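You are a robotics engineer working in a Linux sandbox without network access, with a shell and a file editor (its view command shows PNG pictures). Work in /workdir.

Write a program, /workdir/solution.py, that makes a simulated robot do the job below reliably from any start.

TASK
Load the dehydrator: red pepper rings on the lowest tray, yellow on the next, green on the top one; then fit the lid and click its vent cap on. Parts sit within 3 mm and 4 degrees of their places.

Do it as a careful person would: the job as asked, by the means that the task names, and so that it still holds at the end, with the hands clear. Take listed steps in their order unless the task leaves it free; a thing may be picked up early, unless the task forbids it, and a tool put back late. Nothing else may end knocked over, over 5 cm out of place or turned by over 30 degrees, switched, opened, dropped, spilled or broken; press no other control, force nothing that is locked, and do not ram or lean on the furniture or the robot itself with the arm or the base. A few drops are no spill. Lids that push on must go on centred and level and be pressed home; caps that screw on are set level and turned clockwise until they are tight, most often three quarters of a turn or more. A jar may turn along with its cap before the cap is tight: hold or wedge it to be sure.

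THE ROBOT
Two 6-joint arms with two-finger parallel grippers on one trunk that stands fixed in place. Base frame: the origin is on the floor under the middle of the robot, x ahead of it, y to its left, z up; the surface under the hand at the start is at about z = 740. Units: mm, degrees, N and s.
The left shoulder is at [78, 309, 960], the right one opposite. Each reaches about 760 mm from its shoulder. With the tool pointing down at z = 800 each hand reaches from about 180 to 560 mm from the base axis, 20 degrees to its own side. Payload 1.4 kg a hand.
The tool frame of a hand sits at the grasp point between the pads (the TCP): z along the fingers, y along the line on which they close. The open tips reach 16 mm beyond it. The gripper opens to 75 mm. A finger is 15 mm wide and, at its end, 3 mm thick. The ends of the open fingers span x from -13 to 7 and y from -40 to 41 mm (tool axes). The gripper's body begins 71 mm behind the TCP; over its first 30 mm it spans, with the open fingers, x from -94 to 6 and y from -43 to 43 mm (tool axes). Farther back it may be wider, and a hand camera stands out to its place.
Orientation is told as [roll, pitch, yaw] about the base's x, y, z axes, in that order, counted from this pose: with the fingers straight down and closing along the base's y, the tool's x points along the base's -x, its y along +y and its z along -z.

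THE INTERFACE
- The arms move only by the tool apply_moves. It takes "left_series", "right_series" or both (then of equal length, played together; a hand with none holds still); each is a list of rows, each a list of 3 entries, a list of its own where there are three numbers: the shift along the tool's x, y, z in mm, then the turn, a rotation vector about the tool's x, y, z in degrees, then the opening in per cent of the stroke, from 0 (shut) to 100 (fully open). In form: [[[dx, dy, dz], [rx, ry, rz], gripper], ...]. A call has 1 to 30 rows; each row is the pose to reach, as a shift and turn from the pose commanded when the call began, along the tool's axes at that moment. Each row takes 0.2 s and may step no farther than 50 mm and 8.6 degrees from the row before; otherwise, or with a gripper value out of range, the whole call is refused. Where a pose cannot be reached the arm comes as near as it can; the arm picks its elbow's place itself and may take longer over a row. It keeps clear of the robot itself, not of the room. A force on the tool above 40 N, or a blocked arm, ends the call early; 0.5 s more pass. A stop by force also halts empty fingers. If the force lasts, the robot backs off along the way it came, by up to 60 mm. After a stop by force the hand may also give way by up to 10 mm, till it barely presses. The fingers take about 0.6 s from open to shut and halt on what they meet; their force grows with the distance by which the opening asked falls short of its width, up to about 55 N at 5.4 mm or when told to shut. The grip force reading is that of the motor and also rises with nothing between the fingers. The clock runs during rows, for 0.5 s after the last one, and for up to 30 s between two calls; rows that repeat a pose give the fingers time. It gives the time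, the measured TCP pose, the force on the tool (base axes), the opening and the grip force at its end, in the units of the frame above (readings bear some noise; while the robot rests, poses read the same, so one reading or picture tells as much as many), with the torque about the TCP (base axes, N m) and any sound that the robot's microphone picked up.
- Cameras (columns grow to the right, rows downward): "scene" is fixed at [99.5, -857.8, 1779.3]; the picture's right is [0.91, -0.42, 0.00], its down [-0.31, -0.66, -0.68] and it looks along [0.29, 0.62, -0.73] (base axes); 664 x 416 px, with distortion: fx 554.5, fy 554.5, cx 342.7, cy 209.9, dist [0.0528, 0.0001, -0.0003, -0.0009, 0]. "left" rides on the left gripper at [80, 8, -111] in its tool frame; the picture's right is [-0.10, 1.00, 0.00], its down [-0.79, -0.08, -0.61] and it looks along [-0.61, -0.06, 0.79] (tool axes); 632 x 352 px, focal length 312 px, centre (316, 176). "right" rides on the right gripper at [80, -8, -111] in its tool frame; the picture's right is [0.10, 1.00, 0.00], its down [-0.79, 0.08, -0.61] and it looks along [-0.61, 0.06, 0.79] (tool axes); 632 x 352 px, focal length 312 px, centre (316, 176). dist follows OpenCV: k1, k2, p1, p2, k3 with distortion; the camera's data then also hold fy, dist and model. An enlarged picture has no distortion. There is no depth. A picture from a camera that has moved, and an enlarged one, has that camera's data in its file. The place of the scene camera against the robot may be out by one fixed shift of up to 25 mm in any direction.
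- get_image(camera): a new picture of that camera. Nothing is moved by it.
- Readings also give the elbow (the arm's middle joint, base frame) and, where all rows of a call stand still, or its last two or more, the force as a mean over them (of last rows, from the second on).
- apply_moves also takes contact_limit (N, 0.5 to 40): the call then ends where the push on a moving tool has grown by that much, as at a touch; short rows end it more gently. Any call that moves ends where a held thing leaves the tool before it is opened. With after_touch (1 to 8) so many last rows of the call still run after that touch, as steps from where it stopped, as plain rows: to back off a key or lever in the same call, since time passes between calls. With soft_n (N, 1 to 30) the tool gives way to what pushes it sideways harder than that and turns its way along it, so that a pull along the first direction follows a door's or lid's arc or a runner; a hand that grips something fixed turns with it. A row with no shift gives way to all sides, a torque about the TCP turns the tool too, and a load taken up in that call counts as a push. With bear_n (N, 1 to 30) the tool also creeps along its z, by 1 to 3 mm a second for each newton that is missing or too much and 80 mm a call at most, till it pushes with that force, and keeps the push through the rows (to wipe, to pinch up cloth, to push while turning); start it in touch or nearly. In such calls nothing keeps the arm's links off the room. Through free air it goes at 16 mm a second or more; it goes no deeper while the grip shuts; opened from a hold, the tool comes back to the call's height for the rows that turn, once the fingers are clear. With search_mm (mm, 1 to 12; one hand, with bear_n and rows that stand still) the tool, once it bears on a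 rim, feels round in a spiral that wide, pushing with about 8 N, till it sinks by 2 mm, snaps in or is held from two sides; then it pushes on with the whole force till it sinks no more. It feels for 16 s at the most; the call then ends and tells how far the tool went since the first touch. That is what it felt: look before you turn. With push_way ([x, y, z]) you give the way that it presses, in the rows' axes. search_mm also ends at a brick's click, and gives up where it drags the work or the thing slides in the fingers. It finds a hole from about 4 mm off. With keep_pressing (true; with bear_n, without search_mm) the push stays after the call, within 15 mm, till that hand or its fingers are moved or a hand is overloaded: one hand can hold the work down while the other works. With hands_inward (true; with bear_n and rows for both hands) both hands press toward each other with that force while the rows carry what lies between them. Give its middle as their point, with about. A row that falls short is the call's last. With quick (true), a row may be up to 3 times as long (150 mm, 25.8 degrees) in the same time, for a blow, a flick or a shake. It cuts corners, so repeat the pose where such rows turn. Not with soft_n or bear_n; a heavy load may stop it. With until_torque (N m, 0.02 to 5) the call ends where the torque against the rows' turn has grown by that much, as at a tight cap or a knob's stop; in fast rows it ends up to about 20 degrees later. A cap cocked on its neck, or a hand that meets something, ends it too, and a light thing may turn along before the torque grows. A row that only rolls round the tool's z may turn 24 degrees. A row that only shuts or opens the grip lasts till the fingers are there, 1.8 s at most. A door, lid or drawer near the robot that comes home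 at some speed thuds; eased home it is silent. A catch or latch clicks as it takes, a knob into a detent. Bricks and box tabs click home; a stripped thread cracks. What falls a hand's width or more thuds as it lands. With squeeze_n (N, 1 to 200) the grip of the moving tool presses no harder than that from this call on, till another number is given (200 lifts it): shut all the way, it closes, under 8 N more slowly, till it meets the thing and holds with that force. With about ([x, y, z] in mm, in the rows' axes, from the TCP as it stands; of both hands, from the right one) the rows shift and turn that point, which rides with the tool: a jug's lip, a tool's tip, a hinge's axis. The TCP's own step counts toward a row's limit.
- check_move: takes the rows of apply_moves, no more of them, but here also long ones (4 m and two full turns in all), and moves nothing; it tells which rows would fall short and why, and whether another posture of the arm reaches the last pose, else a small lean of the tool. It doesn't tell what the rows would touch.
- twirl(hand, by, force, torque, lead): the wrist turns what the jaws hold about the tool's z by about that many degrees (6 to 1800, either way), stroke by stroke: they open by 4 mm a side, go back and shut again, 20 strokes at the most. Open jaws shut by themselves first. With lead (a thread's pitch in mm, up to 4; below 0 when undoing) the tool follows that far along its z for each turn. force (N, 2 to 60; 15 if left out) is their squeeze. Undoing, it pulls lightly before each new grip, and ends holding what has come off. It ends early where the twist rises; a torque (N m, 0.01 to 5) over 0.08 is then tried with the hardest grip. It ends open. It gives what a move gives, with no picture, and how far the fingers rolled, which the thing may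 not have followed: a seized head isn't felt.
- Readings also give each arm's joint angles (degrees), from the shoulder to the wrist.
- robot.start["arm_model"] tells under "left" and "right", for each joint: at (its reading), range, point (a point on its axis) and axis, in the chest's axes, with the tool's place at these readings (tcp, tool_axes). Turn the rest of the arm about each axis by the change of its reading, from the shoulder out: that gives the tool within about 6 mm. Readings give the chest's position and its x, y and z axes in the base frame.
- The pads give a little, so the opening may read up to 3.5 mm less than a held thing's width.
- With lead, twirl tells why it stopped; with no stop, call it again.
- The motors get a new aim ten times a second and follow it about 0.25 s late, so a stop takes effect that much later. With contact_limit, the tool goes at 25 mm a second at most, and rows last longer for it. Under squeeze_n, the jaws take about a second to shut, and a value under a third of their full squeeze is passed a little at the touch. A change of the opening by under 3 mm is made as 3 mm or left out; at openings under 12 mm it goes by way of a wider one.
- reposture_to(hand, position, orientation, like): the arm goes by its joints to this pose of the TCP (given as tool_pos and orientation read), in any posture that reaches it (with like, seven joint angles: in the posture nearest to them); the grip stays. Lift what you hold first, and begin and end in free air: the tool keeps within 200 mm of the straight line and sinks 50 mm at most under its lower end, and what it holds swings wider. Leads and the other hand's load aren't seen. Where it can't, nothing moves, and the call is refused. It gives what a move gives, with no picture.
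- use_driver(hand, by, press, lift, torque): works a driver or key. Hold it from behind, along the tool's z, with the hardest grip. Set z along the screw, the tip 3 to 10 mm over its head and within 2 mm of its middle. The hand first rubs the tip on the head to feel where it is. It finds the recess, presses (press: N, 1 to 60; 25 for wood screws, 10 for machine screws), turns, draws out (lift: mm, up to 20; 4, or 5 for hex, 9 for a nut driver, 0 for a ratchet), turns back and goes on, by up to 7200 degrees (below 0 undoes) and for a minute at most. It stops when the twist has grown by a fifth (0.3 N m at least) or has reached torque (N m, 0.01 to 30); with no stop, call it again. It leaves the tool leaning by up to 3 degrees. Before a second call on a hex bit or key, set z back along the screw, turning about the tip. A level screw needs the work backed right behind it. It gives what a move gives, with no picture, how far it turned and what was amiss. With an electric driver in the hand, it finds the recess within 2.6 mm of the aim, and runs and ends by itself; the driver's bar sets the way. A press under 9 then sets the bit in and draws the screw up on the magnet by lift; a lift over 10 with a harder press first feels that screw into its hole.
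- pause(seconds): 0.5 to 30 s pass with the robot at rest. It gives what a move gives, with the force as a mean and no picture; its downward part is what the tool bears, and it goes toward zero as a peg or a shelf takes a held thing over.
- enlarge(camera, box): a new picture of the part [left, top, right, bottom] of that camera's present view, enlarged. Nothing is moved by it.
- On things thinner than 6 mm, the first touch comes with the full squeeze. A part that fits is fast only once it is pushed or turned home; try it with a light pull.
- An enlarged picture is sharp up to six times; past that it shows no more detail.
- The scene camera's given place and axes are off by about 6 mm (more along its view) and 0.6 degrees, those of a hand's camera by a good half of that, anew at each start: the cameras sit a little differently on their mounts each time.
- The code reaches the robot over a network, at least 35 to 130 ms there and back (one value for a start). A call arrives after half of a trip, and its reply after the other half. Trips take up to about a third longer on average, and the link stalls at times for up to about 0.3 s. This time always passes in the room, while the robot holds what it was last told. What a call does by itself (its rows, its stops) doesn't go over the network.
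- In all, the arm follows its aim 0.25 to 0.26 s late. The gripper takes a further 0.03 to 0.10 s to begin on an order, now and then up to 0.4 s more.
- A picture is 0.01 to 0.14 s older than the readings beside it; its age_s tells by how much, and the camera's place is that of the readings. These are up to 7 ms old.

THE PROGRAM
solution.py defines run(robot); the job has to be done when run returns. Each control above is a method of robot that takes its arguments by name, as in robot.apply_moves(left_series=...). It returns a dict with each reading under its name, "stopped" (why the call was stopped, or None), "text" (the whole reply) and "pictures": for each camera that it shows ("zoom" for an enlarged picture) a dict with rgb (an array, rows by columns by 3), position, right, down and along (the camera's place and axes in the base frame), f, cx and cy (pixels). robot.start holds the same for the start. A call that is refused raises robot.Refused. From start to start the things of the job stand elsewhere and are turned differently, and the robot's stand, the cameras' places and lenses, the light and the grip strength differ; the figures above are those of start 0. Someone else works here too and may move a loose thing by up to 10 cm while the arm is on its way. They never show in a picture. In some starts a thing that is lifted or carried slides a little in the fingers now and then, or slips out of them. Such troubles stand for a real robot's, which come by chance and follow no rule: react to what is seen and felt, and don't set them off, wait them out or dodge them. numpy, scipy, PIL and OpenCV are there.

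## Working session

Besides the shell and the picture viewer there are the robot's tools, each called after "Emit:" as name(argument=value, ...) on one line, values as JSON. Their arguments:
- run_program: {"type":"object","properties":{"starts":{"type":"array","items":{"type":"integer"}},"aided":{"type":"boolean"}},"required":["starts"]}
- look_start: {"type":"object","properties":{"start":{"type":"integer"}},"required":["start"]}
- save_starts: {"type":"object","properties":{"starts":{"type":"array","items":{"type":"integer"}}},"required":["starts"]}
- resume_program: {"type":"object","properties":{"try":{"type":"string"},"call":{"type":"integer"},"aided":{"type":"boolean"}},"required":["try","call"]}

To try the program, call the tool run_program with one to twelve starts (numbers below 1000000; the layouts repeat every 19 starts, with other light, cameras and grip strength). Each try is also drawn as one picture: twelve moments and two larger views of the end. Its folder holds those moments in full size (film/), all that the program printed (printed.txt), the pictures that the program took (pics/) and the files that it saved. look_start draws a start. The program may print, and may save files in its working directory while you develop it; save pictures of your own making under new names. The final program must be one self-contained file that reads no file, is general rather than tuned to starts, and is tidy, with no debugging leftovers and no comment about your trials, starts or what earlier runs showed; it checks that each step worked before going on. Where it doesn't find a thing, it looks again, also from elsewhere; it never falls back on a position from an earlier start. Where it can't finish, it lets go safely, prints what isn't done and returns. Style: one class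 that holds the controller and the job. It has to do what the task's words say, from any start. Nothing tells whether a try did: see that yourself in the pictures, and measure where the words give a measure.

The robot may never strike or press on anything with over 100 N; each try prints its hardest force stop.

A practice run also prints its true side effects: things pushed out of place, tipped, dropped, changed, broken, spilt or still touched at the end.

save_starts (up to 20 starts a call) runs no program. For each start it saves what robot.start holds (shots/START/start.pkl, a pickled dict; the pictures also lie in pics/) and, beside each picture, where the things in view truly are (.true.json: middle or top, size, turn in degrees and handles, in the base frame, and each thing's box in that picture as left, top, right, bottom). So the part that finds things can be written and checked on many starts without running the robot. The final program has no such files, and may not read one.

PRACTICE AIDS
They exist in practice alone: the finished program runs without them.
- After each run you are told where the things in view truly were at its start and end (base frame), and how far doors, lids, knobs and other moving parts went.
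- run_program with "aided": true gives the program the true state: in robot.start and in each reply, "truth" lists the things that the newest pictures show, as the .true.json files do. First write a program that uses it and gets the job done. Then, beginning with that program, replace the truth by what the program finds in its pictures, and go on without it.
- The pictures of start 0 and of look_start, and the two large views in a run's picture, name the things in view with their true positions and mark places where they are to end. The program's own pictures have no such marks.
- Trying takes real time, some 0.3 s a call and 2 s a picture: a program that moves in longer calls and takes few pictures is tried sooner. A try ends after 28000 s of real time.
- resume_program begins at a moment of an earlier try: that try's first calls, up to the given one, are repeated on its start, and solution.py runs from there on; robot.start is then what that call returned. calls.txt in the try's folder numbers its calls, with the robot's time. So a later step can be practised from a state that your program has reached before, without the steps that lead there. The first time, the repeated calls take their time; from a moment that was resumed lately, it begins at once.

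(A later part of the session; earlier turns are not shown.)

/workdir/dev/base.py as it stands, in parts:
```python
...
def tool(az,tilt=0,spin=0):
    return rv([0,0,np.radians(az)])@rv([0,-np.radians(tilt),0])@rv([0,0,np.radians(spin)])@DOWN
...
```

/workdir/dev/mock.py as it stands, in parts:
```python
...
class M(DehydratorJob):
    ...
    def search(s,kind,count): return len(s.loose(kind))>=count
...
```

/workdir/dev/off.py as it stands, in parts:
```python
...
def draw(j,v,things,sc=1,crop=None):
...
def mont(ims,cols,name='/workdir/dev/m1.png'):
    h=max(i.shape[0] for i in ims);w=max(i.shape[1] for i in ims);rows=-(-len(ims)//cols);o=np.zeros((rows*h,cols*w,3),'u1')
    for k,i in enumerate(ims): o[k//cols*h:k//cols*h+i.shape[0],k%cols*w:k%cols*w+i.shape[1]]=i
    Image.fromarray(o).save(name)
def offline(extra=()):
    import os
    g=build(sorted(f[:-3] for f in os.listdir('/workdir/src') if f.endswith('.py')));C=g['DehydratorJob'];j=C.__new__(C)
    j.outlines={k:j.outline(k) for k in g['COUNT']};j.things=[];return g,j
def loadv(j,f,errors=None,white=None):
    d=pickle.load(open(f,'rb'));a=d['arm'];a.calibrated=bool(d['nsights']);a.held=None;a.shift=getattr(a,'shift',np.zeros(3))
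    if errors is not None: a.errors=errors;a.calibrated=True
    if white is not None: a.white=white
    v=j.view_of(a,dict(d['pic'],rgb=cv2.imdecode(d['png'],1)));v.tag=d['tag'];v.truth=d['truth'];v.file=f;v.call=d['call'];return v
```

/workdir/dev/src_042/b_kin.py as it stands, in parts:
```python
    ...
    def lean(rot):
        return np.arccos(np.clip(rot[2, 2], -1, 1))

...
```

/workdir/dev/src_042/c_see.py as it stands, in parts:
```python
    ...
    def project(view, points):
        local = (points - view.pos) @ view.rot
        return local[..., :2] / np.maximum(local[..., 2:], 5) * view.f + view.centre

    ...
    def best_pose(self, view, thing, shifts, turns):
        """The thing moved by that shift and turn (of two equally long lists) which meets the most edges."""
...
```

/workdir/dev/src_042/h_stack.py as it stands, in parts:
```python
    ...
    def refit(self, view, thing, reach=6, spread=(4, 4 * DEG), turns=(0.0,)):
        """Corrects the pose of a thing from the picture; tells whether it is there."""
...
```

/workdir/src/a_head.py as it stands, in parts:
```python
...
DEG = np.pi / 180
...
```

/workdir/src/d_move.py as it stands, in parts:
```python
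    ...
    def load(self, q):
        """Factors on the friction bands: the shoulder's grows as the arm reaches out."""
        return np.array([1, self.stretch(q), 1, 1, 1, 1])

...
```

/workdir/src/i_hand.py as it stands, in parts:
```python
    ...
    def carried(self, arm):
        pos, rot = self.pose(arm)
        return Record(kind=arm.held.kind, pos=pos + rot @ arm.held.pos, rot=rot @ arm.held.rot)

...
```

Emit:
run_program(starts=[124,125,126,127,128,129,130,131,132,133], aided=true)

```text
start 124: the program ran to its end; ended at 1627 s after 842 calls; force stops 0; side effects: none; picture: runs/045_start124/film.png
truly, at the start (base frame, mm): dehydrator base middle [441.0, 212.0, 771.0], turned -82.0 degrees; drying tray middle [343.0, 463.0, 757.0], turned 0.0 degrees; red pepper ring middle [602.0, -291.0, 748.0], turned -5.0 degrees; red pepper ring middle [289.0, -64.0, 758.0], turned 23.0 degrees; red pepper ring middle [410.0, -335.0, 748.0], turned -91.0 degrees; red pepper ring middle [289.0, 22.0, 758.0], turned 53.0 degrees; drying tray middle [358.0, 696.0, 757.0], turned 7.0 degrees; yellow pepper ring middle [376.0, 21.0, 758.0], turned 82.0 degrees; yellow pepper ring middle [375.0, -235.0, 758.0], turned 26.0 degrees; yellow pepper ring middle [394.0, -150.0, 758.0], turned 151.0 degrees; yellow pepper ring middle [491.0, -249.0, 758.0], turned 117.0 degrees; drying tray middle [576.0, 480.0, 757.0], turned 14.0 degrees; green pepper ring middle [461.0, 29.0, 758.0], turned 60.0 degrees; green pepper ring middle [475.0, -94.0, 758.0], turned -104.0 degrees; green pepper ring middle [628.0, 83.0, 748.0], turned -37.0 degrees; green pepper ring middle [398.0, -59.0, 758.0], turned 161.0 degrees
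truly, at the end (base frame, mm): dehydrator base middle [441.0, 212.0, 771.0], turned -82.0 degrees; drying tray middle [441.0, 213.0, 812.0], turned -43.0 degrees; red pepper ring middle [484.0, 180.0, 807.0], turned -171.0 degrees; red pepper ring middle [399.0, 247.0, 807.0], turned 98.0 degrees; red pepper ring middle [475.0, 257.0, 807.0], turned -82.0 degrees; red pepper ring middle [408.0, 169.0, 807.0], turned 98.0 degrees; drying tray middle [441.0, 213.0, 839.0], turned -53.0 degrees; yellow pepper ring middle [397.0, 245.0, 834.0], turned 96.0 degrees; yellow pepper ring middle [473.0, 256.0, 834.0], turned 96.0 degrees; yellow pepper ring middle [483.0, 180.0, 834.0], turned -173.0 degrees; yellow pepper ring middle [408.0, 169.0, 834.0], turned -172.0 degrees; drying tray middle [441.0, 212.0, 866.0], turned -23.0 degrees; green pepper ring middle [397.0, 245.0, 861.0], turned 98.0 degrees; green pepper ring middle [475.0, 256.0, 861.0], turned 7.0 degrees; green pepper ring middle [408.0, 169.0, 861.0], turned 7.0 degrees; green pepper ring middle [485.0, 179.0, 861.0], turned -172.0 degrees

start 125: the program ran to its end; ended at 1517 s after 788 calls; force stops 0; side effects: none; picture: runs/045_start125/film.png
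truly, at the start (base frame, mm): dehydrator base middle [463.0, 218.0, 771.0], turned -90.0 degrees; drying tray middle [339.0, 442.0, 757.0], turned 0.0 degrees; red pepper ring middle [431.0, -51.0, 758.0], turned 121.0 degrees; red pepper ring middle [343.0, -55.0, 758.0], turned 23.0 degrees; red pepper ring middle [349.0, -135.0, 758.0], turned 5.0 degrees; red pepper ring middle [404.0, 35.0, 758.0], turned 63.0 degrees; drying tray middle [385.0, 694.0, 757.0], turned 4.0 degrees; yellow pepper ring middle [646.0, 88.0, 748.0], turned 100.0 degrees; yellow pepper ring middle [458.0, -258.0, 758.0], turned 75.0 degrees; yellow pepper ring middle [312.0, -334.0, 748.0], turned -123.0 degrees; yellow pepper ring middle [638.0, -307.0, 748.0], turned -179.0 degrees; drying tray middle [576.0, 480.0, 757.0], turned 14.0 degrees; green pepper ring middle [425.0, -152.0, 758.0], turned -59.0 degrees; green pepper ring middle [341.0, -226.0, 758.0], turned 32.0 degrees; green pepper ring middle [502.0, 56.0, 758.0], turned 121.0 degrees; green pepper ring middle [513.0, -148.0, 758.0], turned 51.0 degrees
truly, at the end (base frame, mm): dehydrator base middle [463.0, 218.0, 771.0], turned -90.0 degrees; drying tray middle [463.0, 219.0, 812.0], turned -39.0 degrees; red pepper ring middle [502.0, 258.0, 807.0], turned 179.0 degrees; red pepper ring middle [425.0, 257.0, 807.0], turned 91.0 degrees; red pepper ring middle [503.0, 180.0, 807.0], turned 1.0 degrees; red pepper ring middle [425.0, 179.0, 807.0], turned 92.0 degrees; drying tray middle [463.0, 218.0, 839.0], turned -60.0 degrees; yellow pepper ring middle [501.0, 257.0, 834.0], turned 89.0 degrees; yellow pepper ring middle [424.0, 179.0, 834.0], turned -179.0 degrees; yellow pepper ring middle [424.0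, 256.0, 834.0], turned 0.0 degrees; yellow pepper ring middle [502.0, 179.0, 834.0], turned -179.0 degrees; drying tray middle [463.0, 217.0, 866.0], turned -19.0 degrees; green pepper ring middle [500.0, 257.0, 861.0], turned 0.0 degrees; green pepper ring middle [502.0, 179.0, 861.0], turned 90.0 degrees; green pepper ring middle [426.0, 178.0, 861.0], turned -89.0 degrees; green pepper ring middle [424.0, 256.0, 861.0], turned -179.0 degrees

start 126: the program ran to its end; ended at 1676 s after 897 calls; force stops 0; side effects: none; picture: runs/045_start126/film.png
truly, at the start (base frame, mm): dehydrator base middle [463.0, 268.0, 771.0], turned -90.0 degrees; drying tray middle [329.0, 498.0, 757.0], turned 0.0 degrees; red pepper ring middle [389.0, -110.0, 758.0], turned 149.0 degrees; red pepper ring middle [282.0, -29.0, 758.0], turned 26.0 degrees; red pepper ring middle [489.0, -115.0, 758.0], turned 172.0 degrees; red pepper ring middle [279.0, 57.0, 758.0], turned 56.0 degrees; drying tray middle [352.0, 735.0, 757.0], turned 5.0 degrees; yellow pepper ring middle [377.0, 102.0, 758.0], turned 91.0 degrees; yellow pepper ring middle [376.0, -196.0, 758.0], turned 28.0 degrees; yellow pepper ring middle [285.0, -113.0, 758.0], turned 38.0 degrees; yellow pepper ring middle [490.0, -227.0, 758.0], turned -79.0 degrees; drying tray middle [565.0, 499.0, 757.0], turned 4.0 degrees; green pepper ring middle [633.0, 176.0, 748.0], turned -84.0 degrees; green pepper ring middle [344.0, -268.0, 753.0], turned 151.0 degrees; green pepper ring middle [502.0, 105.0, 755.0], turned 54.0 degrees; green pepper ring middle [371.0, -23.0, 758.0], turned 67.0 degrees
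truly, at the end (base frame, mm): dehydrator base middle [463.0, 268.0, 771.0], turned -90.0 degrees; drying tray middle [463.0, 269.0, 812.0], turned -49.0 degrees; red pepper ring middle [500.0, 308.0, 807.0], turned 179.0 degrees; red pepper ring middle [423.0, 308.0, 807.0], turned 91.0 degrees; red pepper ring middle [502.0, 230.0, 807.0], turned 180.0 degrees; red pepper ring middle [424.0, 230.0, 807.0], turned 92.0 degrees; drying tray middle [464.0, 269.0, 839.0], turned -60.0 degrees; yellow pepper ring middle [425.0, 306.0, 834.0], turned 89.0 degrees; yellow pepper ring middle [502.0, 308.0, 834.0], turned 90.0 degrees; yellow pepper ring middle [425.0, 230.0, 834.0], turned 90.0 degrees; yellow pepper ring middle [502.0, 230.0, 834.0], turned -89.0 degrees; drying tray middle [462.0, 270.0, 866.0], turned -29.0 degrees; green pepper ring middle [501.0, 309.0, 861.0], turned -90.0 degrees; green pepper ring middle [501.0, 231.0, 861.0], turned 91.0 degrees; green pepper ring middle [424.0, 230.0, 861.0], turned -179.0 degrees; green pepper ring middle [424.0, 308.0, 861.0], turned 89.0 degrees

start 127: the program ran to its end; ended at 1816 s after 928 calls; force stops 0; side effects: none; picture: runs/045_start127/film.png
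truly, at the start (base frame, mm): dehydrator base middle [413.0, 268.0, 771.0], turned -90.0 degrees; drying tray middle [303.0, 510.0, 757.0], turned 4.0 degrees; red pepper ring middle [322.0, -78.0, 758.0], turned 8.0 degrees; red pepper ring middle [435.0, 17.0, 758.0], turned -87.0 degrees; red pepper ring middle [466.0, -81.0, 755.0], turned -165.0 degrees; red pepper ring middle [444.0, 98.0, 758.0], turned -110.0 degrees; drying tray middle [308.0, 746.0, 757.0], turned 7.0 degrees; yellow pepper ring middle [586.0, 228.0, 748.0], turned 22.0 degrees; yellow pepper ring middle [374.0, -284.0, 748.0], turned -155.0 degrees; yellow pepper ring middle [255.0, -148.0, 758.0], turned 83.0 degrees; yellow pepper ring middle [498.0, -238.0, 748.0], turned 113.0 degrees; drying tray middle [623.0, 638.0, 757.0], turned -179.0 degrees; green pepper ring middle [540.0, 69.0, 748.0], turned 162.0 degrees; green pepper ring middle [246.0, -265.0, 748.0], turned -133.0 degrees; green pepper ring middle [329.0, 93.0, 758.0], turned -175.0 degrees; green pepper ring middle [307.0, 15.0, 758.0], turned -20.0 degrees
truly, at the end (base frame, mm): dehydrator base middle [413.0, 268.0, 771.0], turned -90.0 degrees; drying tray middle [413.0, 269.0, 812.0], turned -40.0 degrees; red pepper ring middle [373.0, 230.0, 807.0], turned 91.0 degrees; red pepper ring middle [453.0, 228.0, 807.0], turned -89.0 degrees; red pepper ring middle [452.0, 308.0, 807.0], turned -91.0 degrees; red pepper ring middle [374.0, 306.0, 807.0], turned -91.0 degrees; drying tray middle [413.0, 268.0, 839.0], turned -50.0 degrees; yellow pepper ring middle [375.0, 306.0, 834.0], turned 90.0 degrees; yellow pepper ring middle [374.0, 229.0, 834.0], turned -90.0 degrees; yellow pepper ring middle [452.0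, 228.0, 834.0], turned 90.0 degrees; yellow pepper ring middle [452.0, 307.0, 834.0], turned -90.0 degrees; drying tray middle [413.0, 269.0, 866.0], turned 149.0 degrees; green pepper ring middle [452.0, 307.0, 861.0], turned -180.0 degrees; green pepper ring middle [374.0, 229.0, 861.0], turned -90.0 degrees; green pepper ring middle [451.0, 229.0, 861.0], turned -179.0 degrees; green pepper ring middle [374.0, 306.0, 861.0], turned -2.0 degrees

start 128: the program ran to its end; ended at 1524 s after 794 calls; force stops 0; side effects: none; picture: runs/045_start128/film.png
truly, at the start (base frame, mm): dehydrator base middle [419.0, 291.0, 771.0], turned -90.0 degrees; drying tray middle [293.0, 513.0, 757.0], turned 0.0 degrees; red pepper ring middle [336.0, 0.0, 758.0], turned -179.0 degrees; red pepper ring middle [237.0, 24.0, 758.0], turned 21.0 degrees; red pepper ring middle [538.0, 120.0, 748.0], turned 123.0 degrees; red pepper ring middle [240.0, 111.0, 758.0], turned 51.0 degrees; drying tray middle [308.0, 746.0, 757.0], turned 7.0 degrees; yellow pepper ring middle [316.0, -137.0, 758.0], turned -116.0 degrees; yellow pepper ring middle [456.0, -256.0, 748.0], turned -95.0 degrees; yellow pepper ring middle [233.0, -59.0, 758.0], turned 33.0 degrees; yellow pepper ring middle [400.0, -93.0, 758.0], turned 20.0 degrees; drying tray middle [547.0, 633.0, 757.0], turned 179.0 degrees; green pepper ring middle [408.0, 17.0, 758.0], turned 10.0 degrees; green pepper ring middle [230.0, -210.0, 754.0], turned 90.0 degrees; green pepper ring middle [442.0, 119.0, 758.0], turned -53.0 degrees; green pepper ring middle [586.0, -238.0, 748.0], turned -159.0 degrees
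truly, at the end (base frame, mm): dehydrator base middle [419.0, 291.0, 771.0], turned -90.0 degrees; drying tray middle [420.0, 291.0, 812.0], turned -40.0 degrees; red pepper ring middle [380.0, 329.0, 807.0], turned 178.0 degrees; red pepper ring middle [381.0, 252.0, 807.0], turned 91.0 degrees; red pepper ring middle [459.0, 251.0, 807.0], turned 91.0 degrees; red pepper ring middle [458.0, 329.0, 807.0], turned -1.0 degrees; drying tray middle [420.0, 290.0, 839.0], turned -50.0 degrees; yellow pepper ring middle [460.0, 251.0, 834.0], turned -90.0 degrees; yellow pepper ring middle [459.0, 330.0, 834.0], turned 0.0 degrees; yellow pepper ring middle [382.0, 252.0, 834.0], turned 91.0 degrees; yellow pepper ring middle [380.0, 328.0, 834.0], turned 179.0 degrees; drying tray middle [419.0, 290.0, 866.0], turned 150.0 degrees; green pepper ring middle [381.0, 329.0, 861.0], turned 0.0 degrees; green pepper ring middle [458.0, 250.0, 861.0], turned 90.0 degrees; green pepper ring middle [380.0, 252.0, 861.0], turned 0.0 degrees; green pepper ring middle [458.0, 330.0, 861.0], turned -89.0 degrees

start 129: the program ran to its end; ended at 1662 s after 873 calls; force stops 0; side effects: none; picture: runs/045_start129/film.png
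truly, at the start (base frame, mm): dehydrator base middle [414.0, 324.0, 771.0], turned -90.0 degrees; drying tray middle [285.0, 568.0, 757.0], turned -9.0 degrees; red pepper ring middle [367.0, -232.0, 748.0], turned 178.0 degrees; red pepper ring middle [332.0, 45.0, 758.0], turned 115.0 degrees; red pepper ring middle [445.0, -55.0, 758.0], turned -173.0 degrees; red pepper ring middle [239.0, 122.0, 758.0], turned 53.0 degrees; drying tray middle [317.0, 805.0, 757.0], turned -180.0 degrees; yellow pepper ring middle [410.0, 170.0, 758.0], turned -9.0 degrees; yellow pepper ring middle [390.0, -143.0, 758.0], turned -173.0 degrees; yellow pepper ring middle [326.0, -48.0, 758.0], turned -74.0 degrees; yellow pepper ring middle [521.0, -201.0, 748.0], turned -81.0 degrees; drying tray middle [579.0, 671.0, 757.0], turned 9.0 degrees; green pepper ring middle [435.0, 32.0, 758.0], turned 42.0 degrees; green pepper ring middle [256.0, -240.0, 748.0], turned -90.0 degrees; green pepper ring middle [250.0, 347.0, 748.0], turned -175.0 degrees; green pepper ring middle [294.0, -129.0, 758.0], turned 85.0 degrees
truly, at the end (base frame, mm): dehydrator base middle [414.0, 324.0, 771.0], turned -90.0 degrees; drying tray middle [414.0, 326.0, 812.0], turned -60.0 degrees; red pepper ring middle [452.0, 287.0, 807.0], turned -90.0 degrees; red pepper ring middle [376.0, 287.0, 807.0], turned 178.0 degrees; red pepper ring middle [453.0, 364.0, 807.0], turned -91.0 degrees; red pepper ring middle [377.0, 364.0, 807.0], turned 89.0 degrees; drying tray middle [415.0, 325.0, 839.0], turned 120.0 degrees; yellow pepper ring middle [376.0, 363.0, 834.0], turned 0.0 degrees; yellow pepper ring middle [454.0, 364.0, 834.0], turned -89.0 degrees; yellow pepper ring middle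 [376.0, 287.0, 834.0], turned 1.0 degrees; yellow pepper ring middle [453.0, 286.0, 834.0], turned -90.0 degrees; drying tray middle [414.0, 324.0, 866.0], turned -31.0 degrees; green pepper ring middle [375.0, 286.0, 861.0], turned 90.0 degrees; green pepper ring middle [452.0, 284.0, 861.0], turned -1.0 degrees; green pepper ring middle [375.0, 362.0, 861.0], turned 89.0 degrees; green pepper ring middle [454.0, 363.0, 861.0], turned -179.0 degrees

start 130: the program ran to its end; ended at 1635 s after 843 calls; force stops 0; side effects: none; picture: runs/045_start130/film.png
truly, at the start (base frame, mm): dehydrator base middle [480.0, 260.0, 771.0], turned -89.0 degrees; drying tray middle [321.0, 511.0, 757.0], turned -4.0 degrees; red pepper ring middle [375.0, -100.0, 758.0], turned 10.0 degrees; red pepper ring middle [289.0, -14.0, 758.0], turned 23.0 degrees; red pepper ring middle [461.0, -99.0, 758.0], turned 73.0 degrees; red pepper ring middle [289.0, 72.0, 758.0], turned 53.0 degrees; drying tray middle [363.0, 739.0, 757.0], turned 2.0 degrees; yellow pepper ring middle [593.0, 82.0, 748.0], turned 94.0 degrees; yellow pepper ring middle [375.0, -185.0, 758.0], turned 26.0 degrees; yellow pepper ring middle [292.0, -284.0, 748.0], turned -179.0 degrees; yellow pepper ring middle [451.0, -291.0, 748.0], turned -89.0 degrees; drying tray middle [563.0, 556.0, 757.0], turned -4.0 degrees; green pepper ring middle [275.0, 224.0, 748.0], turned -12.0 degrees; green pepper ring middle [288.0, -185.0, 758.0], turned 33.0 degrees; green pepper ring middle [503.0, 96.0, 758.0], turned 167.0 degrees; green pepper ring middle [378.0, -12.0, 758.0], turned 65.0 degrees
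truly, at the end (base frame, mm): dehydrator base middle [480.0, 260.0, 771.0], turned -89.0 degrees; drying tray middle [480.0, 260.0, 812.0], turned -49.0 degrees; red pepper ring middle [519.0, 299.0, 807.0], turned 91.0 degrees; red pepper ring middle [442.0, 220.0, 807.0], turned 92.0 degrees; red pepper ring middle [520.0, 222.0, 807.0], turned 90.0 degrees; red pepper ring middle [440.0, 298.0, 807.0], turned 91.0 degrees; drying tray middle [480.0, 261.0, 839.0], turned -60.0 degrees; yellow pepper ring middle [519.0, 222.0, 834.0], turned 90.0 degrees; yellow pepper ring middle [518.0, 300.0, 834.0], turned 90.0 degrees; yellow pepper ring middle [441.0, 298.0, 834.0], turned -90.0 degrees; yellow pepper ring middle [443.0, 221.0, 834.0], turned 1.0 degrees; drying tray middle [480.0, 261.0, 866.0], turned -38.0 degrees; green pepper ring middle [444.0, 221.0, 861.0], turned 91.0 degrees; green pepper ring middle [518.0, 301.0, 861.0], turned 92.0 degrees; green pepper ring middle [520.0, 223.0, 861.0], turned -90.0 degrees; green pepper ring middle [442.0, 298.0, 861.0], turned 90.0 degrees

start 131: the program ran to its end; ended at 1675 s after 860 calls; force stops 0; side effects: none; picture: runs/045_start131/film.png
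truly, at the start (base frame, mm): dehydrator base middle [413.0, 218.0, 771.0], turned -90.0 degrees; drying tray middle [288.0, 448.0, 757.0], turned -3.0 degrees; red pepper ring middle [337.0, -114.0, 758.0], turned -101.0 degrees; red pepper ring middle [409.0, 59.0, 758.0], turned -10.0 degrees; red pepper ring middle [462.0, -323.0, 748.0], turned 1.0 degrees; red pepper ring middle [430.0, -153.0, 758.0], turned -143.0 degrees; drying tray middle [266.0, 704.0, 757.0], turned 67.0 degrees; yellow pepper ring middle [578.0, 86.0, 748.0], turned 165.0 degrees; yellow pepper ring middle [325.0, -235.0, 758.0], turned 26.0 degrees; yellow pepper ring middle [238.0, -148.0, 758.0], turned 36.0 degrees; yellow pepper ring middle [324.0, -329.0, 748.0], turned 163.0 degrees; drying tray middle [536.0, 573.0, 757.0], turned -4.0 degrees; green pepper ring middle [411.0, -64.0, 758.0], turned 12.0 degrees; green pepper ring middle [238.0, -235.0, 758.0], turned 33.0 degrees; green pepper ring middle [498.0, 61.0, 748.0], turned -69.0 degrees; green pepper ring middle [319.0, -21.0, 758.0], turned 179.0 degrees
truly, at the end (base frame, mm): dehydrator base middle [413.0, 218.0, 771.0], turned -90.0 degrees; drying tray middle [413.0, 218.0, 812.0], turned -38.0 degrees; red pepper ring middle [374.0, 178.0, 807.0], turned -91.0 degrees; red pepper ring middle [373.0, 256.0, 807.0], turned 91.0 degrees; red pepper ring middle [451.0, 179.0, 807.0], turned -178.0 degrees; red pepper ring middle [450.0, 256.0, 807.0], turned -89.0 degrees; drying tray middle [412.0, 217.0, 839.0], turned 1.0 degrees; yellow pepper ring middle [453.0, 178.0, 834.0], turned 90.0 degrees; yellow pepper ring middle [451.0, 256.0, 834.0], turned 90.0 degrees; yellow pepper ring middle [373.0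, 255.0, 834.0], turned -1.0 degrees; yellow pepper ring middle [374.0, 177.0, 834.0], turned -90.0 degrees; drying tray middle [413.0, 218.0, 866.0], turned -40.0 degrees; green pepper ring middle [452.0, 179.0, 861.0], turned 0.0 degrees; green pepper ring middle [451.0, 256.0, 861.0], turned -179.0 degrees; green pepper ring middle [374.0, 178.0, 861.0], turned 90.0 degrees; green pepper ring middle [374.0, 255.0, 861.0], turned -179.0 degrees

start 132: the program ran to its end; ended at 1581 s after 825 calls; force stops 0; side effects: none; picture: runs/045_start132/film.png
truly, at the start (base frame, mm): dehydrator base middle [440.0, 274.0, 771.0], turned -91.0 degrees; drying tray middle [334.0, 538.0, 757.0], turned 1.0 degrees; red pepper ring middle [375.0, -76.0, 758.0], turned 12.0 degrees; red pepper ring middle [285.0, 6.0, 758.0], turned 25.0 degrees; red pepper ring middle [500.0, -35.0, 758.0], turned 142.0 degrees; red pepper ring middle [281.0, 92.0, 758.0], turned 56.0 degrees; drying tray middle [453.0, 787.0, 757.0], turned -80.0 degrees; yellow pepper ring middle [368.0, 95.0, 758.0], turned 84.0 degrees; yellow pepper ring middle [511.0, -217.0, 754.0], turned 26.0 degrees; yellow pepper ring middle [287.0, -78.0, 758.0], turned 38.0 degrees; yellow pepper ring middle [429.0, -261.0, 748.0], turned 3.0 degrees; drying tray middle [571.0, 517.0, 757.0], turned 11.0 degrees; green pepper ring middle [585.0, 105.0, 748.0], turned -179.0 degrees; green pepper ring middle [315.0, -266.0, 748.0], turned -4.0 degrees; green pepper ring middle [509.0, 50.0, 757.0], turned -137.0 degrees; green pepper ring middle [373.0, 11.0, 758.0], turned 67.0 degrees
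truly, at the end (base frame, mm): dehydrator base middle [440.0, 274.0, 771.0], turned -91.0 degrees; drying tray middle [440.0, 274.0, 812.0], turned -40.0 degrees; red pepper ring middle [400.0, 235.0, 807.0], turned 91.0 degrees; red pepper ring middle [400.0, 313.0, 807.0], turned 90.0 degrees; red pepper ring middle [479.0, 314.0, 807.0], turned 178.0 degrees; red pepper ring middle [478.0, 235.0, 807.0], turned 91.0 degrees; drying tray middle [440.0, 275.0, 866.0], turned -130.0 degrees; yellow pepper ring middle [401.0, 312.0, 834.0], turned 89.0 degrees; yellow pepper ring middle [479.0, 313.0, 834.0], turned -90.0 degrees; yellow pepper ring middle [401.0, 235.0, 834.0], turned 90.0 degrees; yellow pepper ring middle [480.0, 235.0, 834.0], turned 90.0 degrees; drying tray middle [441.0, 274.0, 839.0], turned -10.0 degrees; green pepper ring middle [478.0, 236.0, 861.0], turned -180.0 degrees; green pepper ring middle [401.0, 236.0, 861.0], turned 90.0 degrees; green pepper ring middle [478.0, 314.0, 861.0], turned -89.0 degrees; green pepper ring middle [402.0, 313.0, 861.0], turned 89.0 degrees

start 133: the program ran to its end; ended at 2231 s after 1080 calls; force stops 0; side effects: none; picture: runs/045_start133/film.png
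truly, at the start (base frame, mm): dehydrator base middle [513.0, 168.0, 771.0], turned -90.0 degrees; drying tray middle [374.0, 406.0, 757.0], turned -4.0 degrees; red pepper ring middle [420.0, -213.0, 758.0], turned 95.0 degrees; red pepper ring middle [327.0, -104.0, 758.0], turned 25.0 degrees; red pepper ring middle [515.0, -211.0, 758.0], turned -164.0 degrees; red pepper ring middle [331.0, 30.0, 758.0], turned -35.0 degrees; drying tray middle [408.0, 646.0, 757.0], turned 7.0 degrees; yellow pepper ring middle [684.0, 164.0, 748.0], turned 42.0 degrees; yellow pepper ring middle [459.0, -300.0, 758.0], turned -155.0 degrees; yellow pepper ring middle [376.0, -375.0, 748.0], turned -81.0 degrees; yellow pepper ring middle [546.0, -372.0, 748.0], turned -77.0 degrees; drying tray middle [619.0, 422.0, 757.0], turned 5.0 degrees; green pepper ring middle [683.0, 56.0, 748.0], turned -60.0 degrees; green pepper ring middle [333.0, -275.0, 758.0], turned 35.0 degrees; green pepper ring middle [413.0, -58.0, 758.0], turned 1.0 degrees; green pepper ring middle [500.0, -133.0, 758.0], turned 165.0 degrees
truly, at the end (base frame, mm): dehydrator base middle [513.0, 168.0, 771.0], turned -90.0 degrees; drying tray middle [513.0, 168.0, 812.0], turned -40.0 degrees; red pepper ring middle [553.0, 130.0, 807.0], turned 179.0 degrees; red pepper ring middle [475.0, 130.0, 807.0], turned 91.0 degrees; red pepper ring middle [552.0, 208.0, 807.0], turned 179.0 degrees; red pepper ring middle [475.0, 207.0, 807.0], turned 1.0 degrees; drying tray middle [514.0, 168.0, 839.0], turned -59.0 degrees; yellow pepper ring middle [475.0, 207.0, 834.0], turned 89.0 degrees; yellow pepper ring middle [476.0, 130.0, 834.0], turned -88.0 degrees; yellow pepper ring middle [553.0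, 207.0, 834.0], turned -91.0 degrees; yellow pepper ring middle [553.0, 129.0, 834.0], turned 0.0 degrees; drying tray middle [514.0, 168.0, 866.0], turned -20.0 degrees; green pepper ring middle [552.0, 207.0, 861.0], turned 0.0 degrees; green pepper ring middle [475.0, 130.0, 861.0], turned 0.0 degrees; green pepper ring middle [475.0, 207.0, 861.0], turned 0.0 degrees; green pepper ring middle [553.0, 130.0, 861.0], turned 179.0 degrees
```

```bash
cd /workdir/dev; python3 ev.py 045; for f in ../runs/045*/log.txt; do echo "== ${f:8:12} $(grep -cE 'FAILED' $f) fails; $(grep -E 'FAILED|thud|STOPPED' $f | cut -c1-40 | sort | uniq -c | tr -s ' \n' ' ')"; done; wc -l mock1.txt; grep FAIL mock1.txt | cut -c1-260
```

```text
45_start124 tray[3] 1.0/1 red[4] 2.7/1 yellow[4] 2.2/2 green[4] 0.9/1
45_start125 tray[3] 1.0/1 red[4] 1.4/2 yellow[4] 0.9/1 green[4] 2.2/1
45_start126 tray[3] 2.2/1 red[4] 2.2/2 yellow[4] 1.3/1 green[4] 2.3/1
45_start127 tray[3] 1.0/1 red[4] 1.6/1 yellow[4] 1.3/0 green[4] 0.9/2
45_start128 tray[3] 1.4/0 red[4] 1.6/2 yellow[4] 2.4/1 green[4] 2.1/1
45_start129 tray[3] 2.0/1 red[4] 2.2/2 yellow[4] 2.1/1 green[4] 1.4/1
45_start130 tray[3] 1.0/1 red[4] 1.0/1 yellow[4] 1.3/1 green[4] 2.3/1
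45_start131 tray[3] 1.4/2 red[4] 2.1/2 yellow[4] 2.2/1 green[4] 1.9/1
45_start132 tray[3] 1.0/1 red[4] 1.9/2 yellow[4] 1.9/1 green[4] 2.4/2
45_start133 tray[3] 1.0/1 red[4] 1.4/1 yellow[4] 2.1/2 green[4] 1.4/1
== 045_start124 0 fails; 
== 045_start125 0 fails; 
== 045_start126 2 fails;  2 <in_place FAILED 
== 045_start127 103 fails;  1 !! STOPPED 282 apply_moves stopped in 1 !! STOPPED 539 apply_moves stopped in 1 <guide FAILED 1 <in_place FAILED 98 <set_down FAILED 3 <take FAILED 
== 045_start128 0 fails; 
== 045_start129 0 fails; 
== 045_start130 2 fails;  1 <inspect FAILED 1 <take FAILED 
== 045_start131 0 fails; 
== 045_start132 0 fails; 
== 045_start133 3 fails;  1 <click_on FAILED 1 <guide FAILED 1 <in_place FAILED 
303 mock1.txt
25 L6 red(641,190)->(661,250) FAIL the green rings could not all be laid green(674,354) base(519,360)  15s
```

```bash
cd /workdir/runs; f=045_start127/log.txt; grep -n 'STOPPED' $f | cut -c1-250; n=$(grep -n 'STOPPED' $f | head -1 | cut -d: -f1); sed -n "$((n-10)),$((n+22))p" $f | cut -c1-190; echo ......; n=$(grep -n 'STOPPED' $f | tail -1 | cut -d: -f1); sed -n "$((n-6)),$((n+12))p" $f | cut -c1-190
```

```text
213:  !! STOPPED 282 apply_moves stopped in row 12 (left hand): the held thing left the tool; the commanded pose is now the measured one
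429:  !! STOPPED 539 apply_moves stopped in row 13 (left hand): the held thing left the tool; the commanded pose is now the measured one
CHECKPOINT 2_clear_base call 266 time 526.6
>inspect 266 left tray [306.5 755.7 778.6] yaw -0.0 lean 0.5
>rehearse 268 cost 1.3 tilt 15
   refit v124 tray [420.3 277.2 829.1] yaw -39.3 lean 0.1 d [ 2.  -0.3 -0.1] m 0.89 s 0.32  | true [414. 269. 829.] -40.0 0
   refit v125 tray [420.8 277.4 829.4] yaw -39.3 lean 0.1 d [0.4 0.2 0.2] m 0.89 s 0.31  | true [414. 269. 829.] -40.0 0
>take 273 left tray [306.2 757.6 778.1] yaw 0.0 lean 0.7 cost 1.3 tilt 15
   refit v126 tray [308.6 756.9 778.9] yaw -2.3 lean 0.9 d [ 2.4 -0.7  0.7] m 0.91 s 0.67  | true [308. 746. 774.] 7.0 0
   refit v127 tray [306.1 758.2 778.9] yaw -2.1 lean 0.8 d [-2.5  1.4  0.1] m 0.90 s 0.67  | true [308. 746. 774.] 7.0 0
   settle 2 moves [-0.1 -0.   0.1] [0.1 0.3 0.1]
   grip 281 0 -> 33.1 27.9
  !! STOPPED 282 apply_moves stopped in row 12 (left hand): the held thing left the tool; the commanded pose is now the measured one
    mv 283 l dq [ 0.  -2.9 -3.8  6.6 -0.  -0. ] err [ 0.    0.19 -0.36  0.04 -0.    0.02] xyz [0.6 1.  0.1] FAIL
>set_aside 284 left
   grip 285 75.0 -> 75.0 0.0
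<take FAILED
>check_part 287 tray
   refit v130 tray [418.3 278.6 828.8] yaw -39.2 lean 0.1 d [-2.4  1.2 -0.5] m 0.89 s 0.40  | true [414. 269. 829.] -40.0 0
>clear_base 289
CHECKPOINT 2_clear_base call 289 time 576.5
>inspect 289 left tray [305.9 756.2 778.2] yaw 0.0 lean 0.7
>rehearse 291 cost 1.3 tilt 15
   refit v132 tray [420.3 277.1 829. ] yaw -39.5 lean 0.1 d [ 1.9 -1.5  0.2] m 0.90 s 0.32  | true [414. 269. 829.] -40.0 0
   refit v133 tray [420.5 277.  829.3] yaw -39.4 lean 0.0 d [ 0.3 -0.1  0.3] m 0.89 s 0.31  | true [414. 269. 829.] -40.0 0
>take 296 left tray [306.5 755.  778.3] yaw 0.0 lean 0.7 cost 1.3 tilt 15
   refit v134 tray [305.4 756.6 778.9] yaw -0.6 lean 0.9 d [-1.1  1.6  0.6] m 0.91 s 0.67  | true [306. 745. 774.] 9.0 0
   refit v135 tray [306.  756.2 778.9] yaw -0.6 lean 0.8 d [ 0.6 -0.4  0.1] m 0.89 s 0.67  | true [306. 745. 774.] 9.0 0
   settle 0 moves [-0.4 -0.4 -0.6] [ 0.1 -0.  -0.1]
   grip 302 0 -> 33.1 28.4
   refit v136 tray [305.  755.3 816.4] yaw -0.6 lean 0.5 d [-0.3  0.5  0.1] m 0.84 s 0.60  | true [306. 744. 812.] 9.0 1
   refit v137 tray [419.7 277.2 892.9] yaw -56.6 lean 0.7 d [ 0.1  0.  -0.1] m 0.79 s 0.60  | true [413. 269. 893.] -47.0 1
>seat 306 left tray [420.5 277.  856.3] yaw -59.5 lean 0.0
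   settle 3 moves [-0.4 -0.  -1.5] [0.3 0.2 0.2]
   refit v138 tray [421.4 276.9 856.3] yaw -59.2 lean 0.2 d [0. 0. 0.] m 0.86 s 0.61  | true [414. 268. 856.] -50.0 0
......
>inspect 530 left tray [624.7 650.5 777.1] yaw -0.0 lean 0.5
>take 532 left tray [623.6 650.8 777. ] yaw 0.0 lean 0.4 cost 8.4 tilt 45
   refit v233 tray [624.2 652.9 777.9] yaw 1.9 lean 0.4 d [0.6 2.1 0.9] m 0.79 s 0.68  | true [623. 638. 774.] -179.0 0
   refit v234 tray [625.  652.5 777.9] yaw 1.7 lean 0.5 d [ 0.8 -0.4 -0.1] m 0.70 s 0.83  | true [623. 638. 774.] -179.0 0
   settle 0 moves [-0.4 -0.7  0.4] [-0.2  0.2  0.2]
   grip 538 0 -> 33.4 28.7
  !! STOPPED 539 apply_moves stopped in row 13 (left hand): the held thing left the tool; the commanded pose is now the measured one
    mv 540 l dq [ 0.  -3.5 -2.2  5.7  0.   0. ] err [ 0.    0.14 -1.13  0.35  0.04  0.02] xyz [2.5 1.7 5.3] FAIL
>set_aside 541 left
   grip 542 75.0 -> 75.0 0.1
<take FAILED
>relay 544 tray [621.6 647.  776. ] yaw 0.0 lean 0.4
>inspect 544 left tray [621.6 647.  776. ] yaw 0.0 lean 0.4
>take 546 left tray [621.3 648.7 776.5] yaw 0.0 lean 0.4 cost 8.1 tilt 45
   refit v238 tray [621.9 648.9 777.7] yaw 1.9 lean 0.5 d [0.6 0.2 1.2] m 0.81 s 0.61  | true [620. 635. 774.] -179.0 0
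   refit v239 tray [622.3 649.3 777.9] yaw 1.7 lean 0.5 d [0.4 0.4 0.3] m 0.70 s 0.85  | true [620. 635. 774.] -179.0 0
   settle 0 moves [-0.8 -0.2  0.5] [-0.1  0.3  0. ]
   grip 552 0 -> 33.4 27.3
>set_down 554 left tray [380. 585. 774.] yaw 41.7 lean 0.0
```

```bash
cd /workdir/runs; f=045_start127/log.txt; n=$(grep -n 'set_down FAILED' $f | head -1 | cut -d: -f1); sed -n "$((n-14)),$((n+5))p" $f | cut -c1-170; echo ...; n=$(grep -n 'set_down FAILED' $f | tail -1 | cut -d: -f1); sed -n "$((n-1)),$((n+12))p" $f | cut -c1-170;  echo; echo 133; f=045_start133/log.txt; n=$(grep -n 'click_on FAILED' $f | head -1 | cut -d: -f1); sed -n "$((n-26)),$((n+16))p" $f | cut -c1-170
```

```text
>guide 731 left green [378.8 236.1 868.9] yaw 90.5 lean 0.0 
   refit v318 tray [419.9 279.2 883.7] yaw -39.9 lean 0.1 d [2.5 3.3 0.7] m 0.76 s 0.29  | true [413. 269. 883.] 149.0 0
   refit v319 green [377.2 230.6 909.6] yaw 90.0 lean 1.2 d [-1.4 -1.   0.9] m 0.68 s 0.73  | true [369. 221. 908.] -1.0 1
   refit v320 tray [419.6 275.8 883.4] yaw -40.2 lean 0.2 d [-0.2 -3.4 -0.3] m 0.66 s 0.23  | true [413. 269. 883.] 149.0 0
   refit v321 green [381.  237.8 880.7] yaw 90.3 lean 0.4 d [ 0.4  0.3 -0.3] m 0.68 s 0.73  | true [373. 231. 880.] 0.0 0
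   refit v322 tray [419.9 277.6 883.3] yaw -40.1 lean 0.2 d [ 0.2  1.7 -0.1] m 0.61 s 0.17  | true [413. 269. 883.] 149.0 0
   refit v323 green [380.8 235.1 871.7] yaw 90.1 lean 0.1 d [ 0.2  0.2 -0.2] m 0.58 s 0.74  | true [373. 226. 871.] 0.0 0
   refit v323 green [384.9 238.9 859.3] yaw 88.9 lean 30.7 d [ 4.7  4.5 -3.7] m 0.70 s 0.76  | true [373. 226. 871.] 0.0 0
   settle 3 moves [ 2.1 -0.9  2.6] [-3.5 12.7  0.2]
   refit v324 tray [419.9 277.6 883.3] yaw -40.1 lean 0.0 d [0.4 0.2 0.3] m 0.46 s 0.51 FAIL | true [413. 269. 883.] 149.0 0
   refit v324 tray [419.9 277.6 883.3] yaw -40.1 lean 0.0 d [0.4 0.2 0.3] m 0.46 s 0.51 FAIL | true [413. 269. 883.] 149.0 0
<guide FAILED
>set_aside 743 left
>set_down 743 left green [410.  45. 766.] yaw -36.1 lean 0.0
<set_down FAILED
>set_down 743 left green [395.  30. 766.] yaw -38.9 lean 0.0
<set_down FAILED
>set_down 743 left green [395.  45. 766.] yaw -37.3 lean 0.0
<set_down FAILED
>set_down 743 left green [380.  15. 766.] yaw -41.7 lean 0.0
...
>set_down 743 left green [410. -30. 766.] yaw -43.3 lean 0.0
<set_down FAILED
>set_down 743 left green [320.  15. 766.] yaw -47.6 lean 0.0
   grip 749 66.2 -> 66.2 0.1
>check_rings 750 green
   refit v326 tray [417.8 275.9 882.7] yaw -40.4 lean 0.1 d [-2.1 -1.7 -0.6] m 0.88 s 0.52  | true [413. 269. 883.] 149.0 0
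   refit v326 green [379.1 312.6 868.5] yaw -0.4 lean 0.9 d [ 0.1  0.1 -0. ] m 0.77 s 1.00  | true [374. 306. 869.] -2.0 0
   refit v326 green [456.4 235.9 868.6] yaw -0.4 lean 0.1 d [-0.1 -0.4 -0. ] m 0.68 s 0.83  | true [451. 229. 869.] -179.0 0
   refit v326 green [456.4 314.2 868.6] yaw 1.2 lean 0.1 d [-0.2  0.3 -0. ] m 0.65 s 0.81  | true [452. 307. 869.] -180.0 0
<check_rings empty 1
>inspect 753 left green [320.6  14.5 767.5] yaw -47.8 lean 0.4
>take 755 left green [321.4  20.7 764.3] yaw -45.9 lean 1.6 cost 3.1 tilt 5
   refit v328 green [319.7  20.6 766.6] yaw -47.0 lean 0.9 d [-1.7 -0.1  2.3] m 0.83 s 1.00  | true [313.  17. 766.] -137.0 0
   refit v329 green [319.4  21.1 767. ] yaw -47.0 lean 1.5 d [-0.2  0.5  0.4] m 0.77 s 1.00  | true [313.  17. 766.] -137.0 0

133
   refit v396 lid [501.5 174.8 913.7] yaw 31.3 lean 0.2 d [-1.7  1.  -0.1] m 0.65 s 0.82  
<drift lid [-0.43 -0.5 ] None
CHECKPOINT 5_add_part call 1001 time 2070.8
>add_part 1001 cap
>check_part 1001 cap
   refit v397 lid [501.4 174.  914. ] yaw 31.3 lean 0.6 d [-1.8  0.2  0.2] m 0.68 s 0.81  
>clear_base 1003
CHECKPOINT 5_clear_base call 1003 time 2073.4
>inspect 1003 left cap [302.9 198.4 756.6] yaw 15.9 lean 0.7
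>rehearse 1005 cost 1.6 tilt 10
   refit v399 lid [505.4 172.4 916.9] yaw 31.3 lean 0.4 d [ 4.  -1.5  2.8] m 0.75 s 0.75  
   refit v400 lid [502.1 173.8 913.1] yaw 31.3 lean 0.2 d [-3.3  1.4 -3.7] m 0.75 s 0.76  
>take 1010 left cap [301.2 198.3 758.2] yaw 15.2 lean 0.1 cost 1.6 tilt 10
   refit v401 cap [300.1 194.7 758.3] yaw 14.7 lean 1.3 d [-1.1 -3.6  0.1] m 0.96 s 1.00  
   refit v402 cap [300.5 196.5 758. ] yaw 15.6 lean 1.4 d [ 0.3  1.8 -0.3] m 0.96 s 1.00  
   settle 0 moves [-0.5 -0.1  0.3] [-0.   0.1  0.1]
   grip 1016 0 -> 41.8 21.3
   refit v403 cap [298.1 197.2 795.5] yaw 14.8 lean 0.8 d [-0.5 -0.2 -0.7] m 0.92 s 0.87  
   refit v404 cap [502.9 173.1 957.2] yaw 90.5 lean 0.6 d [ 0.3 -0.1 -0.3] m 0.87 s 0.87  
>click_on 1021 left cap [502.1 173.8 919.1] yaw 90.5 lean 0.0
>guide 1021 left cap [502.1 173.8 919.1] yaw 90.5 lean 0.0 
   refit v405 lid [504.  172.2 913.2] yaw 31.3 lean 0.0 d [ 1.9 -1.6  0.1] m 0.55 s 0.49  
   refit v406 cap [502.3 173.3 957.9] yaw 90.5 lean 0.4 d [-0.6  0.2  0.7] m 0.95 s 0.83  
   refit v407 lid [504.  172.2 913.2] yaw 31.3 lean 0.0 d [-1.5  0.5  0.1] m 0.46 s 0.38 FAIL 
   refit v407 lid [504.  172.2 913.2] yaw 31.3 lean 0.0 d [-1.5  0.5  0.1] m 0.46 s 0.38 FAIL 
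<guide FAILED
<click_on FAILED
>set_aside 1025 left
>set_down 1025 left cap [365.   0. 768.] yaw -44.5 lean 0.0
   refit v408 cap [367.1  -1.9 808.1] yaw 45.7 lean 0.6 d [ 0.3 -0.8 -0.9] m 0.86 s 0.87  
   grip 1030 53.8 -> 53.9 0.0
>check_part 1031 cap
   refit v409 lid [501.7 173.9 913.8] yaw 31.3 lean 0.3 d [-2.4  1.7  0.6] m 0.67 s 0.81  
>clear_base 1033
CHECKPOINT 5_clear_base call 1033 time 2144.3
>inspect 1033 left cap [365.3   0.1 768.8] yaw 45.4 lean 0.2
>rehearse 1035 cost 0.8 tilt 10
   refit v411 lid [503.7 173.4 915.7] yaw 31.3 lean 0.0 d [ 2.1 -0.5  2. ] m 0.86 s 0.75  
   refit v412 lid [502.4 176.1 913.6] yaw 31.3 lean 0.1 d [-1.4  2.7 -2.1] m 0.80 s 0.76  
>take 1040 left cap [368.7   2.4 767.5] yaw 0.3 lean 1.4 cost 0.8 tilt 10
   refit v413 cap [367.4   1.8 768.9] yaw 0.6 lean 0.9 d [-1.3 -0.6  1.4] m 0.98 s 1.00  
   refit v414 cap [366.4   0.6 768.7] yaw 0.4 lean 1.0 d [-1.  -1.3 -0.2] m 0.93 s 1.00  
   settle 0 moves [-0.3 -0.3  1. ] [-0.1  0.2  0.2]
```

```bash
cd /workdir/dev; cat > t7.py <<'E'
import re,glob,numpy as np
pat=re.compile(r'refit v(\d+) (\w+) \[(.*?)\] yaw (\S+) lean (\S+) d \[(.*?)\] m (\S+) s (\S+) (FAIL)?\s*(?:\| true \[(.*?)\] (\S+) (\S+))?')
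print('second hypotheses')
lids=[]
for f in sorted(glob.glob('/workdir/runs/0[34][0-9]*/log.txt')):
    if f[14:17]<'034' or f[14:17] in('043','044'): continue
    prev=None;tag='';L=[]
    for l in open(f):
        if l[0]=='>': tag=l.split()[0][1:]
        m=pat.search(l)
        if not m: prev=None if l[0]=='>' else prev;continue
        g=m.groups()
        if g[1]=='lid' and tag=='guide': L.append(float(g[6]))
        if prev and prev[0]==g[0] and prev[1]==g[1] and tag in('guide','take','set_down','seat') and float(g[2].split()[2])>770 and not g[8] and abs(float(g[4])-float(prev[4]))>5:
            print(f[14:26],tag,'v'+g[0],g[1],'m %s%s lean %s -> m %s lean %s'%(prev[6],' F' if prev[8] else '',prev[4],g[6],g[4]),'true tilt',g[11])
        prev=g
    if L and f[14:17]>='040': lids.append('%s %.2f/%.2f'%(f[23:26].strip('/'),min(L),np.median(L)))
print(' | '.join(lids))
E
python3 t7.py
```

```text
second hypotheses
035_start25/ take v317 green m 0.53 lean 1.9 -> m 0.40 lean 30.0 true tilt 1
035_start28/ take v307 green m 0.52 lean 0.5 -> m 0.59 lean 19.8 true tilt 1
035_start28/ guide v309 green m 0.38 lean 19.9 -> m 0.47 lean 0.4 true tilt 1
040_start53/ take v157 yellow m 0.44 lean 3.0 -> m 0.45 lean 31.2 true tilt 23
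045_start127 guide v323 green m 0.58 lean 0.1 -> m 0.70 lean 30.7 true tilt 0
045_start133 guide v121 red m 0.40 F lean 0.8 -> m 0.71 lean 23.5 true tilt 4
39 0.90/0.92 | 41 0.87/0.92 | 43 0.75/0.86 | 45 0.66/0.71 | 46 0.65/0.73 | 50 0.64/0.74 | 52 0.85/0.87 | 53 0.66/0.69 | 56 0.76/0.84 | 59 0.75/0.86 | 61 0.71/0.85 | 63 0.72/0.80 | 66 0.75/0.81 | 67 0.83/0.83 | 68 0.63/0.67 | 70 0.98/0.99 | 73 0.85/0.88 | 74 0.83/0.86 | 124 0.63/0.79 | 125 0.68/0.78 | 126 0.74/0.77 | 127 0.77/0.81 | 128 0.78/0.83 | 129 0.64/0.69 | 130 0.59/0.61 | 131 0.77/0.82 | 132 0.78/0.85 | 133 0.46/0.55
```

```bash
cd /workdir/dev; cat > t8.py <<'E'
from off import *
g,j=offline();globals().update(g)
cases=[('045_start127',323),('045_start133',121),('040_start53',157),('035_start28',307)]
ims=[]
for r,n in cases:
    f=f'/workdir/runs/{r}/v%03d.pkl'%n;d=pickle.load(open(f,'rb'));held=d['arm'].held;v=loadv(j,f);arm=v.arm;arm.held=held
    t0=j.carried(arm);a=j.carried(arm);turns=np.arange(-15,16,5)*DEG;ok=j.refit(v,a,6,(5,6*DEG),turns)
    slides=np.array(list(itertools.product(np.arange(-10,11,1.5),[0],np.arange(-3,12,1.5),range(-36,37,6))))
    s=j.best_pose(v,j.carried(arm),slides[:,:3]@v.tool.T,np.outer(slides[:,3]*DEG,v.tool[:,1]));j.refit(v,s,3,(5,6*DEG),turns)
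    print(r,n,ok,getattr(a,'match',0),getattr(s,'match',0),j.lean(s.rot)/DEG,v.shape)
    for t in (a,s):
        im=draw(j,v,[t]);c=j.project(v,t0.pos).astype(int)
        if v.f<400: im=cv2.resize(im[max(c[1]-59,0):c[1]+59,max(c[0]-105,0):c[0]+105],(632,352))
        ims.append(cv2.resize(im,(560,312)))
mont(ims,2)
E
python3 t8.py; f=../runs/045_start133/log.txt; n=$(grep -n 'v121 red' $f | head -1 | cut -d: -f1); sed -n "$((n-5)),$((n+12))p" $f | cut -c1-150
```

```text
045_start127 323 True 0.5774647887323944 0.7014925373134329 30.726519672817886 (352, 632)
045_start133 121 False 0 0.7083333333333334 23.45795373385691 (352, 632)
040_start53 157 True 0.4358974358974359 0.4523809523809524 31.212303689447413 (352, 632)
035_start28 307 True 0.51875 0.5851851851851851 19.800644912253667 (352, 632)
   refit v117 red [541.7 136.4 830.2] yaw 90.5 lean 0.2 d [-0.2 -0.   0.1] m 0.72 s 0.66  | true [552. 132. 830.] 179.0 0
   refit v118 tray [501.6 173.6 829.4] yaw -39.0 lean 0.1 d [0.2 1.3 0.2] m 0.84 s 0.29  | true [514. 168. 829.] -40.0 0
   refit v119 red [542.1 133.8 820. ] yaw 90.5 lean 0.6 d [ 0.1  0.  -0.1] m 0.69 s 0.66  | true [552. 128. 820.] 179.0 0
   settle 3 moves [ 0.5 -0.7  1.6] [ 0.4 -0.6  0. ]
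   refit v120 tray [501.2 173.2 829.2] yaw -38.9 lean 0.1 d [-0.4 -0.4 -0.3] m 0.87 s 0.29  | true [514. 168. 829.] -40.0 0
   refit v121 red [541.7 134.9 820. ] yaw 90.5 lean 0.8 d [-7.4  4.   1.6] m 0.40 s 0.61 FAIL | true [553. 130. 818.] 176.0 4
   refit v121 red [540.8 136.1 810. ] yaw 92.6 lean 23.5 d [ 0.   1.1 -0.1] m 0.71 s 0.83  | true [553. 130. 818.] 176.0 4
   settle 3 moves [ 7.3 -1.6  2.4] [ 5.7 21.8  0.2]
   refit v122 tray [501.4 172.9 829.7] yaw -38.9 lean 0.2 d [ 0.1 -0.3  0.6] m 0.80 s 0.33  | true [514. 168. 829.] -40.0 0
   settle 3 moves [ 6.9 -2.4  1.8] [ 5.4 22.  -0.1]
   grip 318 61.1 -> 61.2 0.0
>check_rings 319 red
   refit v124 tray [501.7 173.1 829.5] yaw -39.4 lean 0.3 d [ 0.3  0.1 -0.2] m 0.90 s 0.52  | true [514. 168. 829.] -40.0 0
   refit v124 red [463.9 134.5 815.4] yaw 90.2 lean 0.4 d [-0.1  0.2  0. ] m 0.69 s 1.00  | true [475. 130. 815.] 91.0 0
   refit v124 red [463.3 211.6 815.4] yaw 1.3 lean 0.1 d [-0.1 -0.2 -0. ] m 0.73 s 1.00  | true [476. 207. 815.] 1.0 0
   refit v124 red [540.9 134.3 817.3] yaw 90.4 lean 22.6 d [ 5.2 -2.1 -0. ] m 0.34 s 1.00 FAIL | true [552. 128. 815.] 173.0 0
>in_place 321 red [542.2 132.8 813.8] yaw -6.1 lean 1.3 red [541.2 135.  815.4] yaw -179.5 lean 0.0
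   refit v125 tray [501.9 174.1 828.7] yaw -39.2 lean 0.2 d [ 0.2  1.  -0.8] m 0.92 s 0.40  | true [514. 168. 829.] -40.0 0
```

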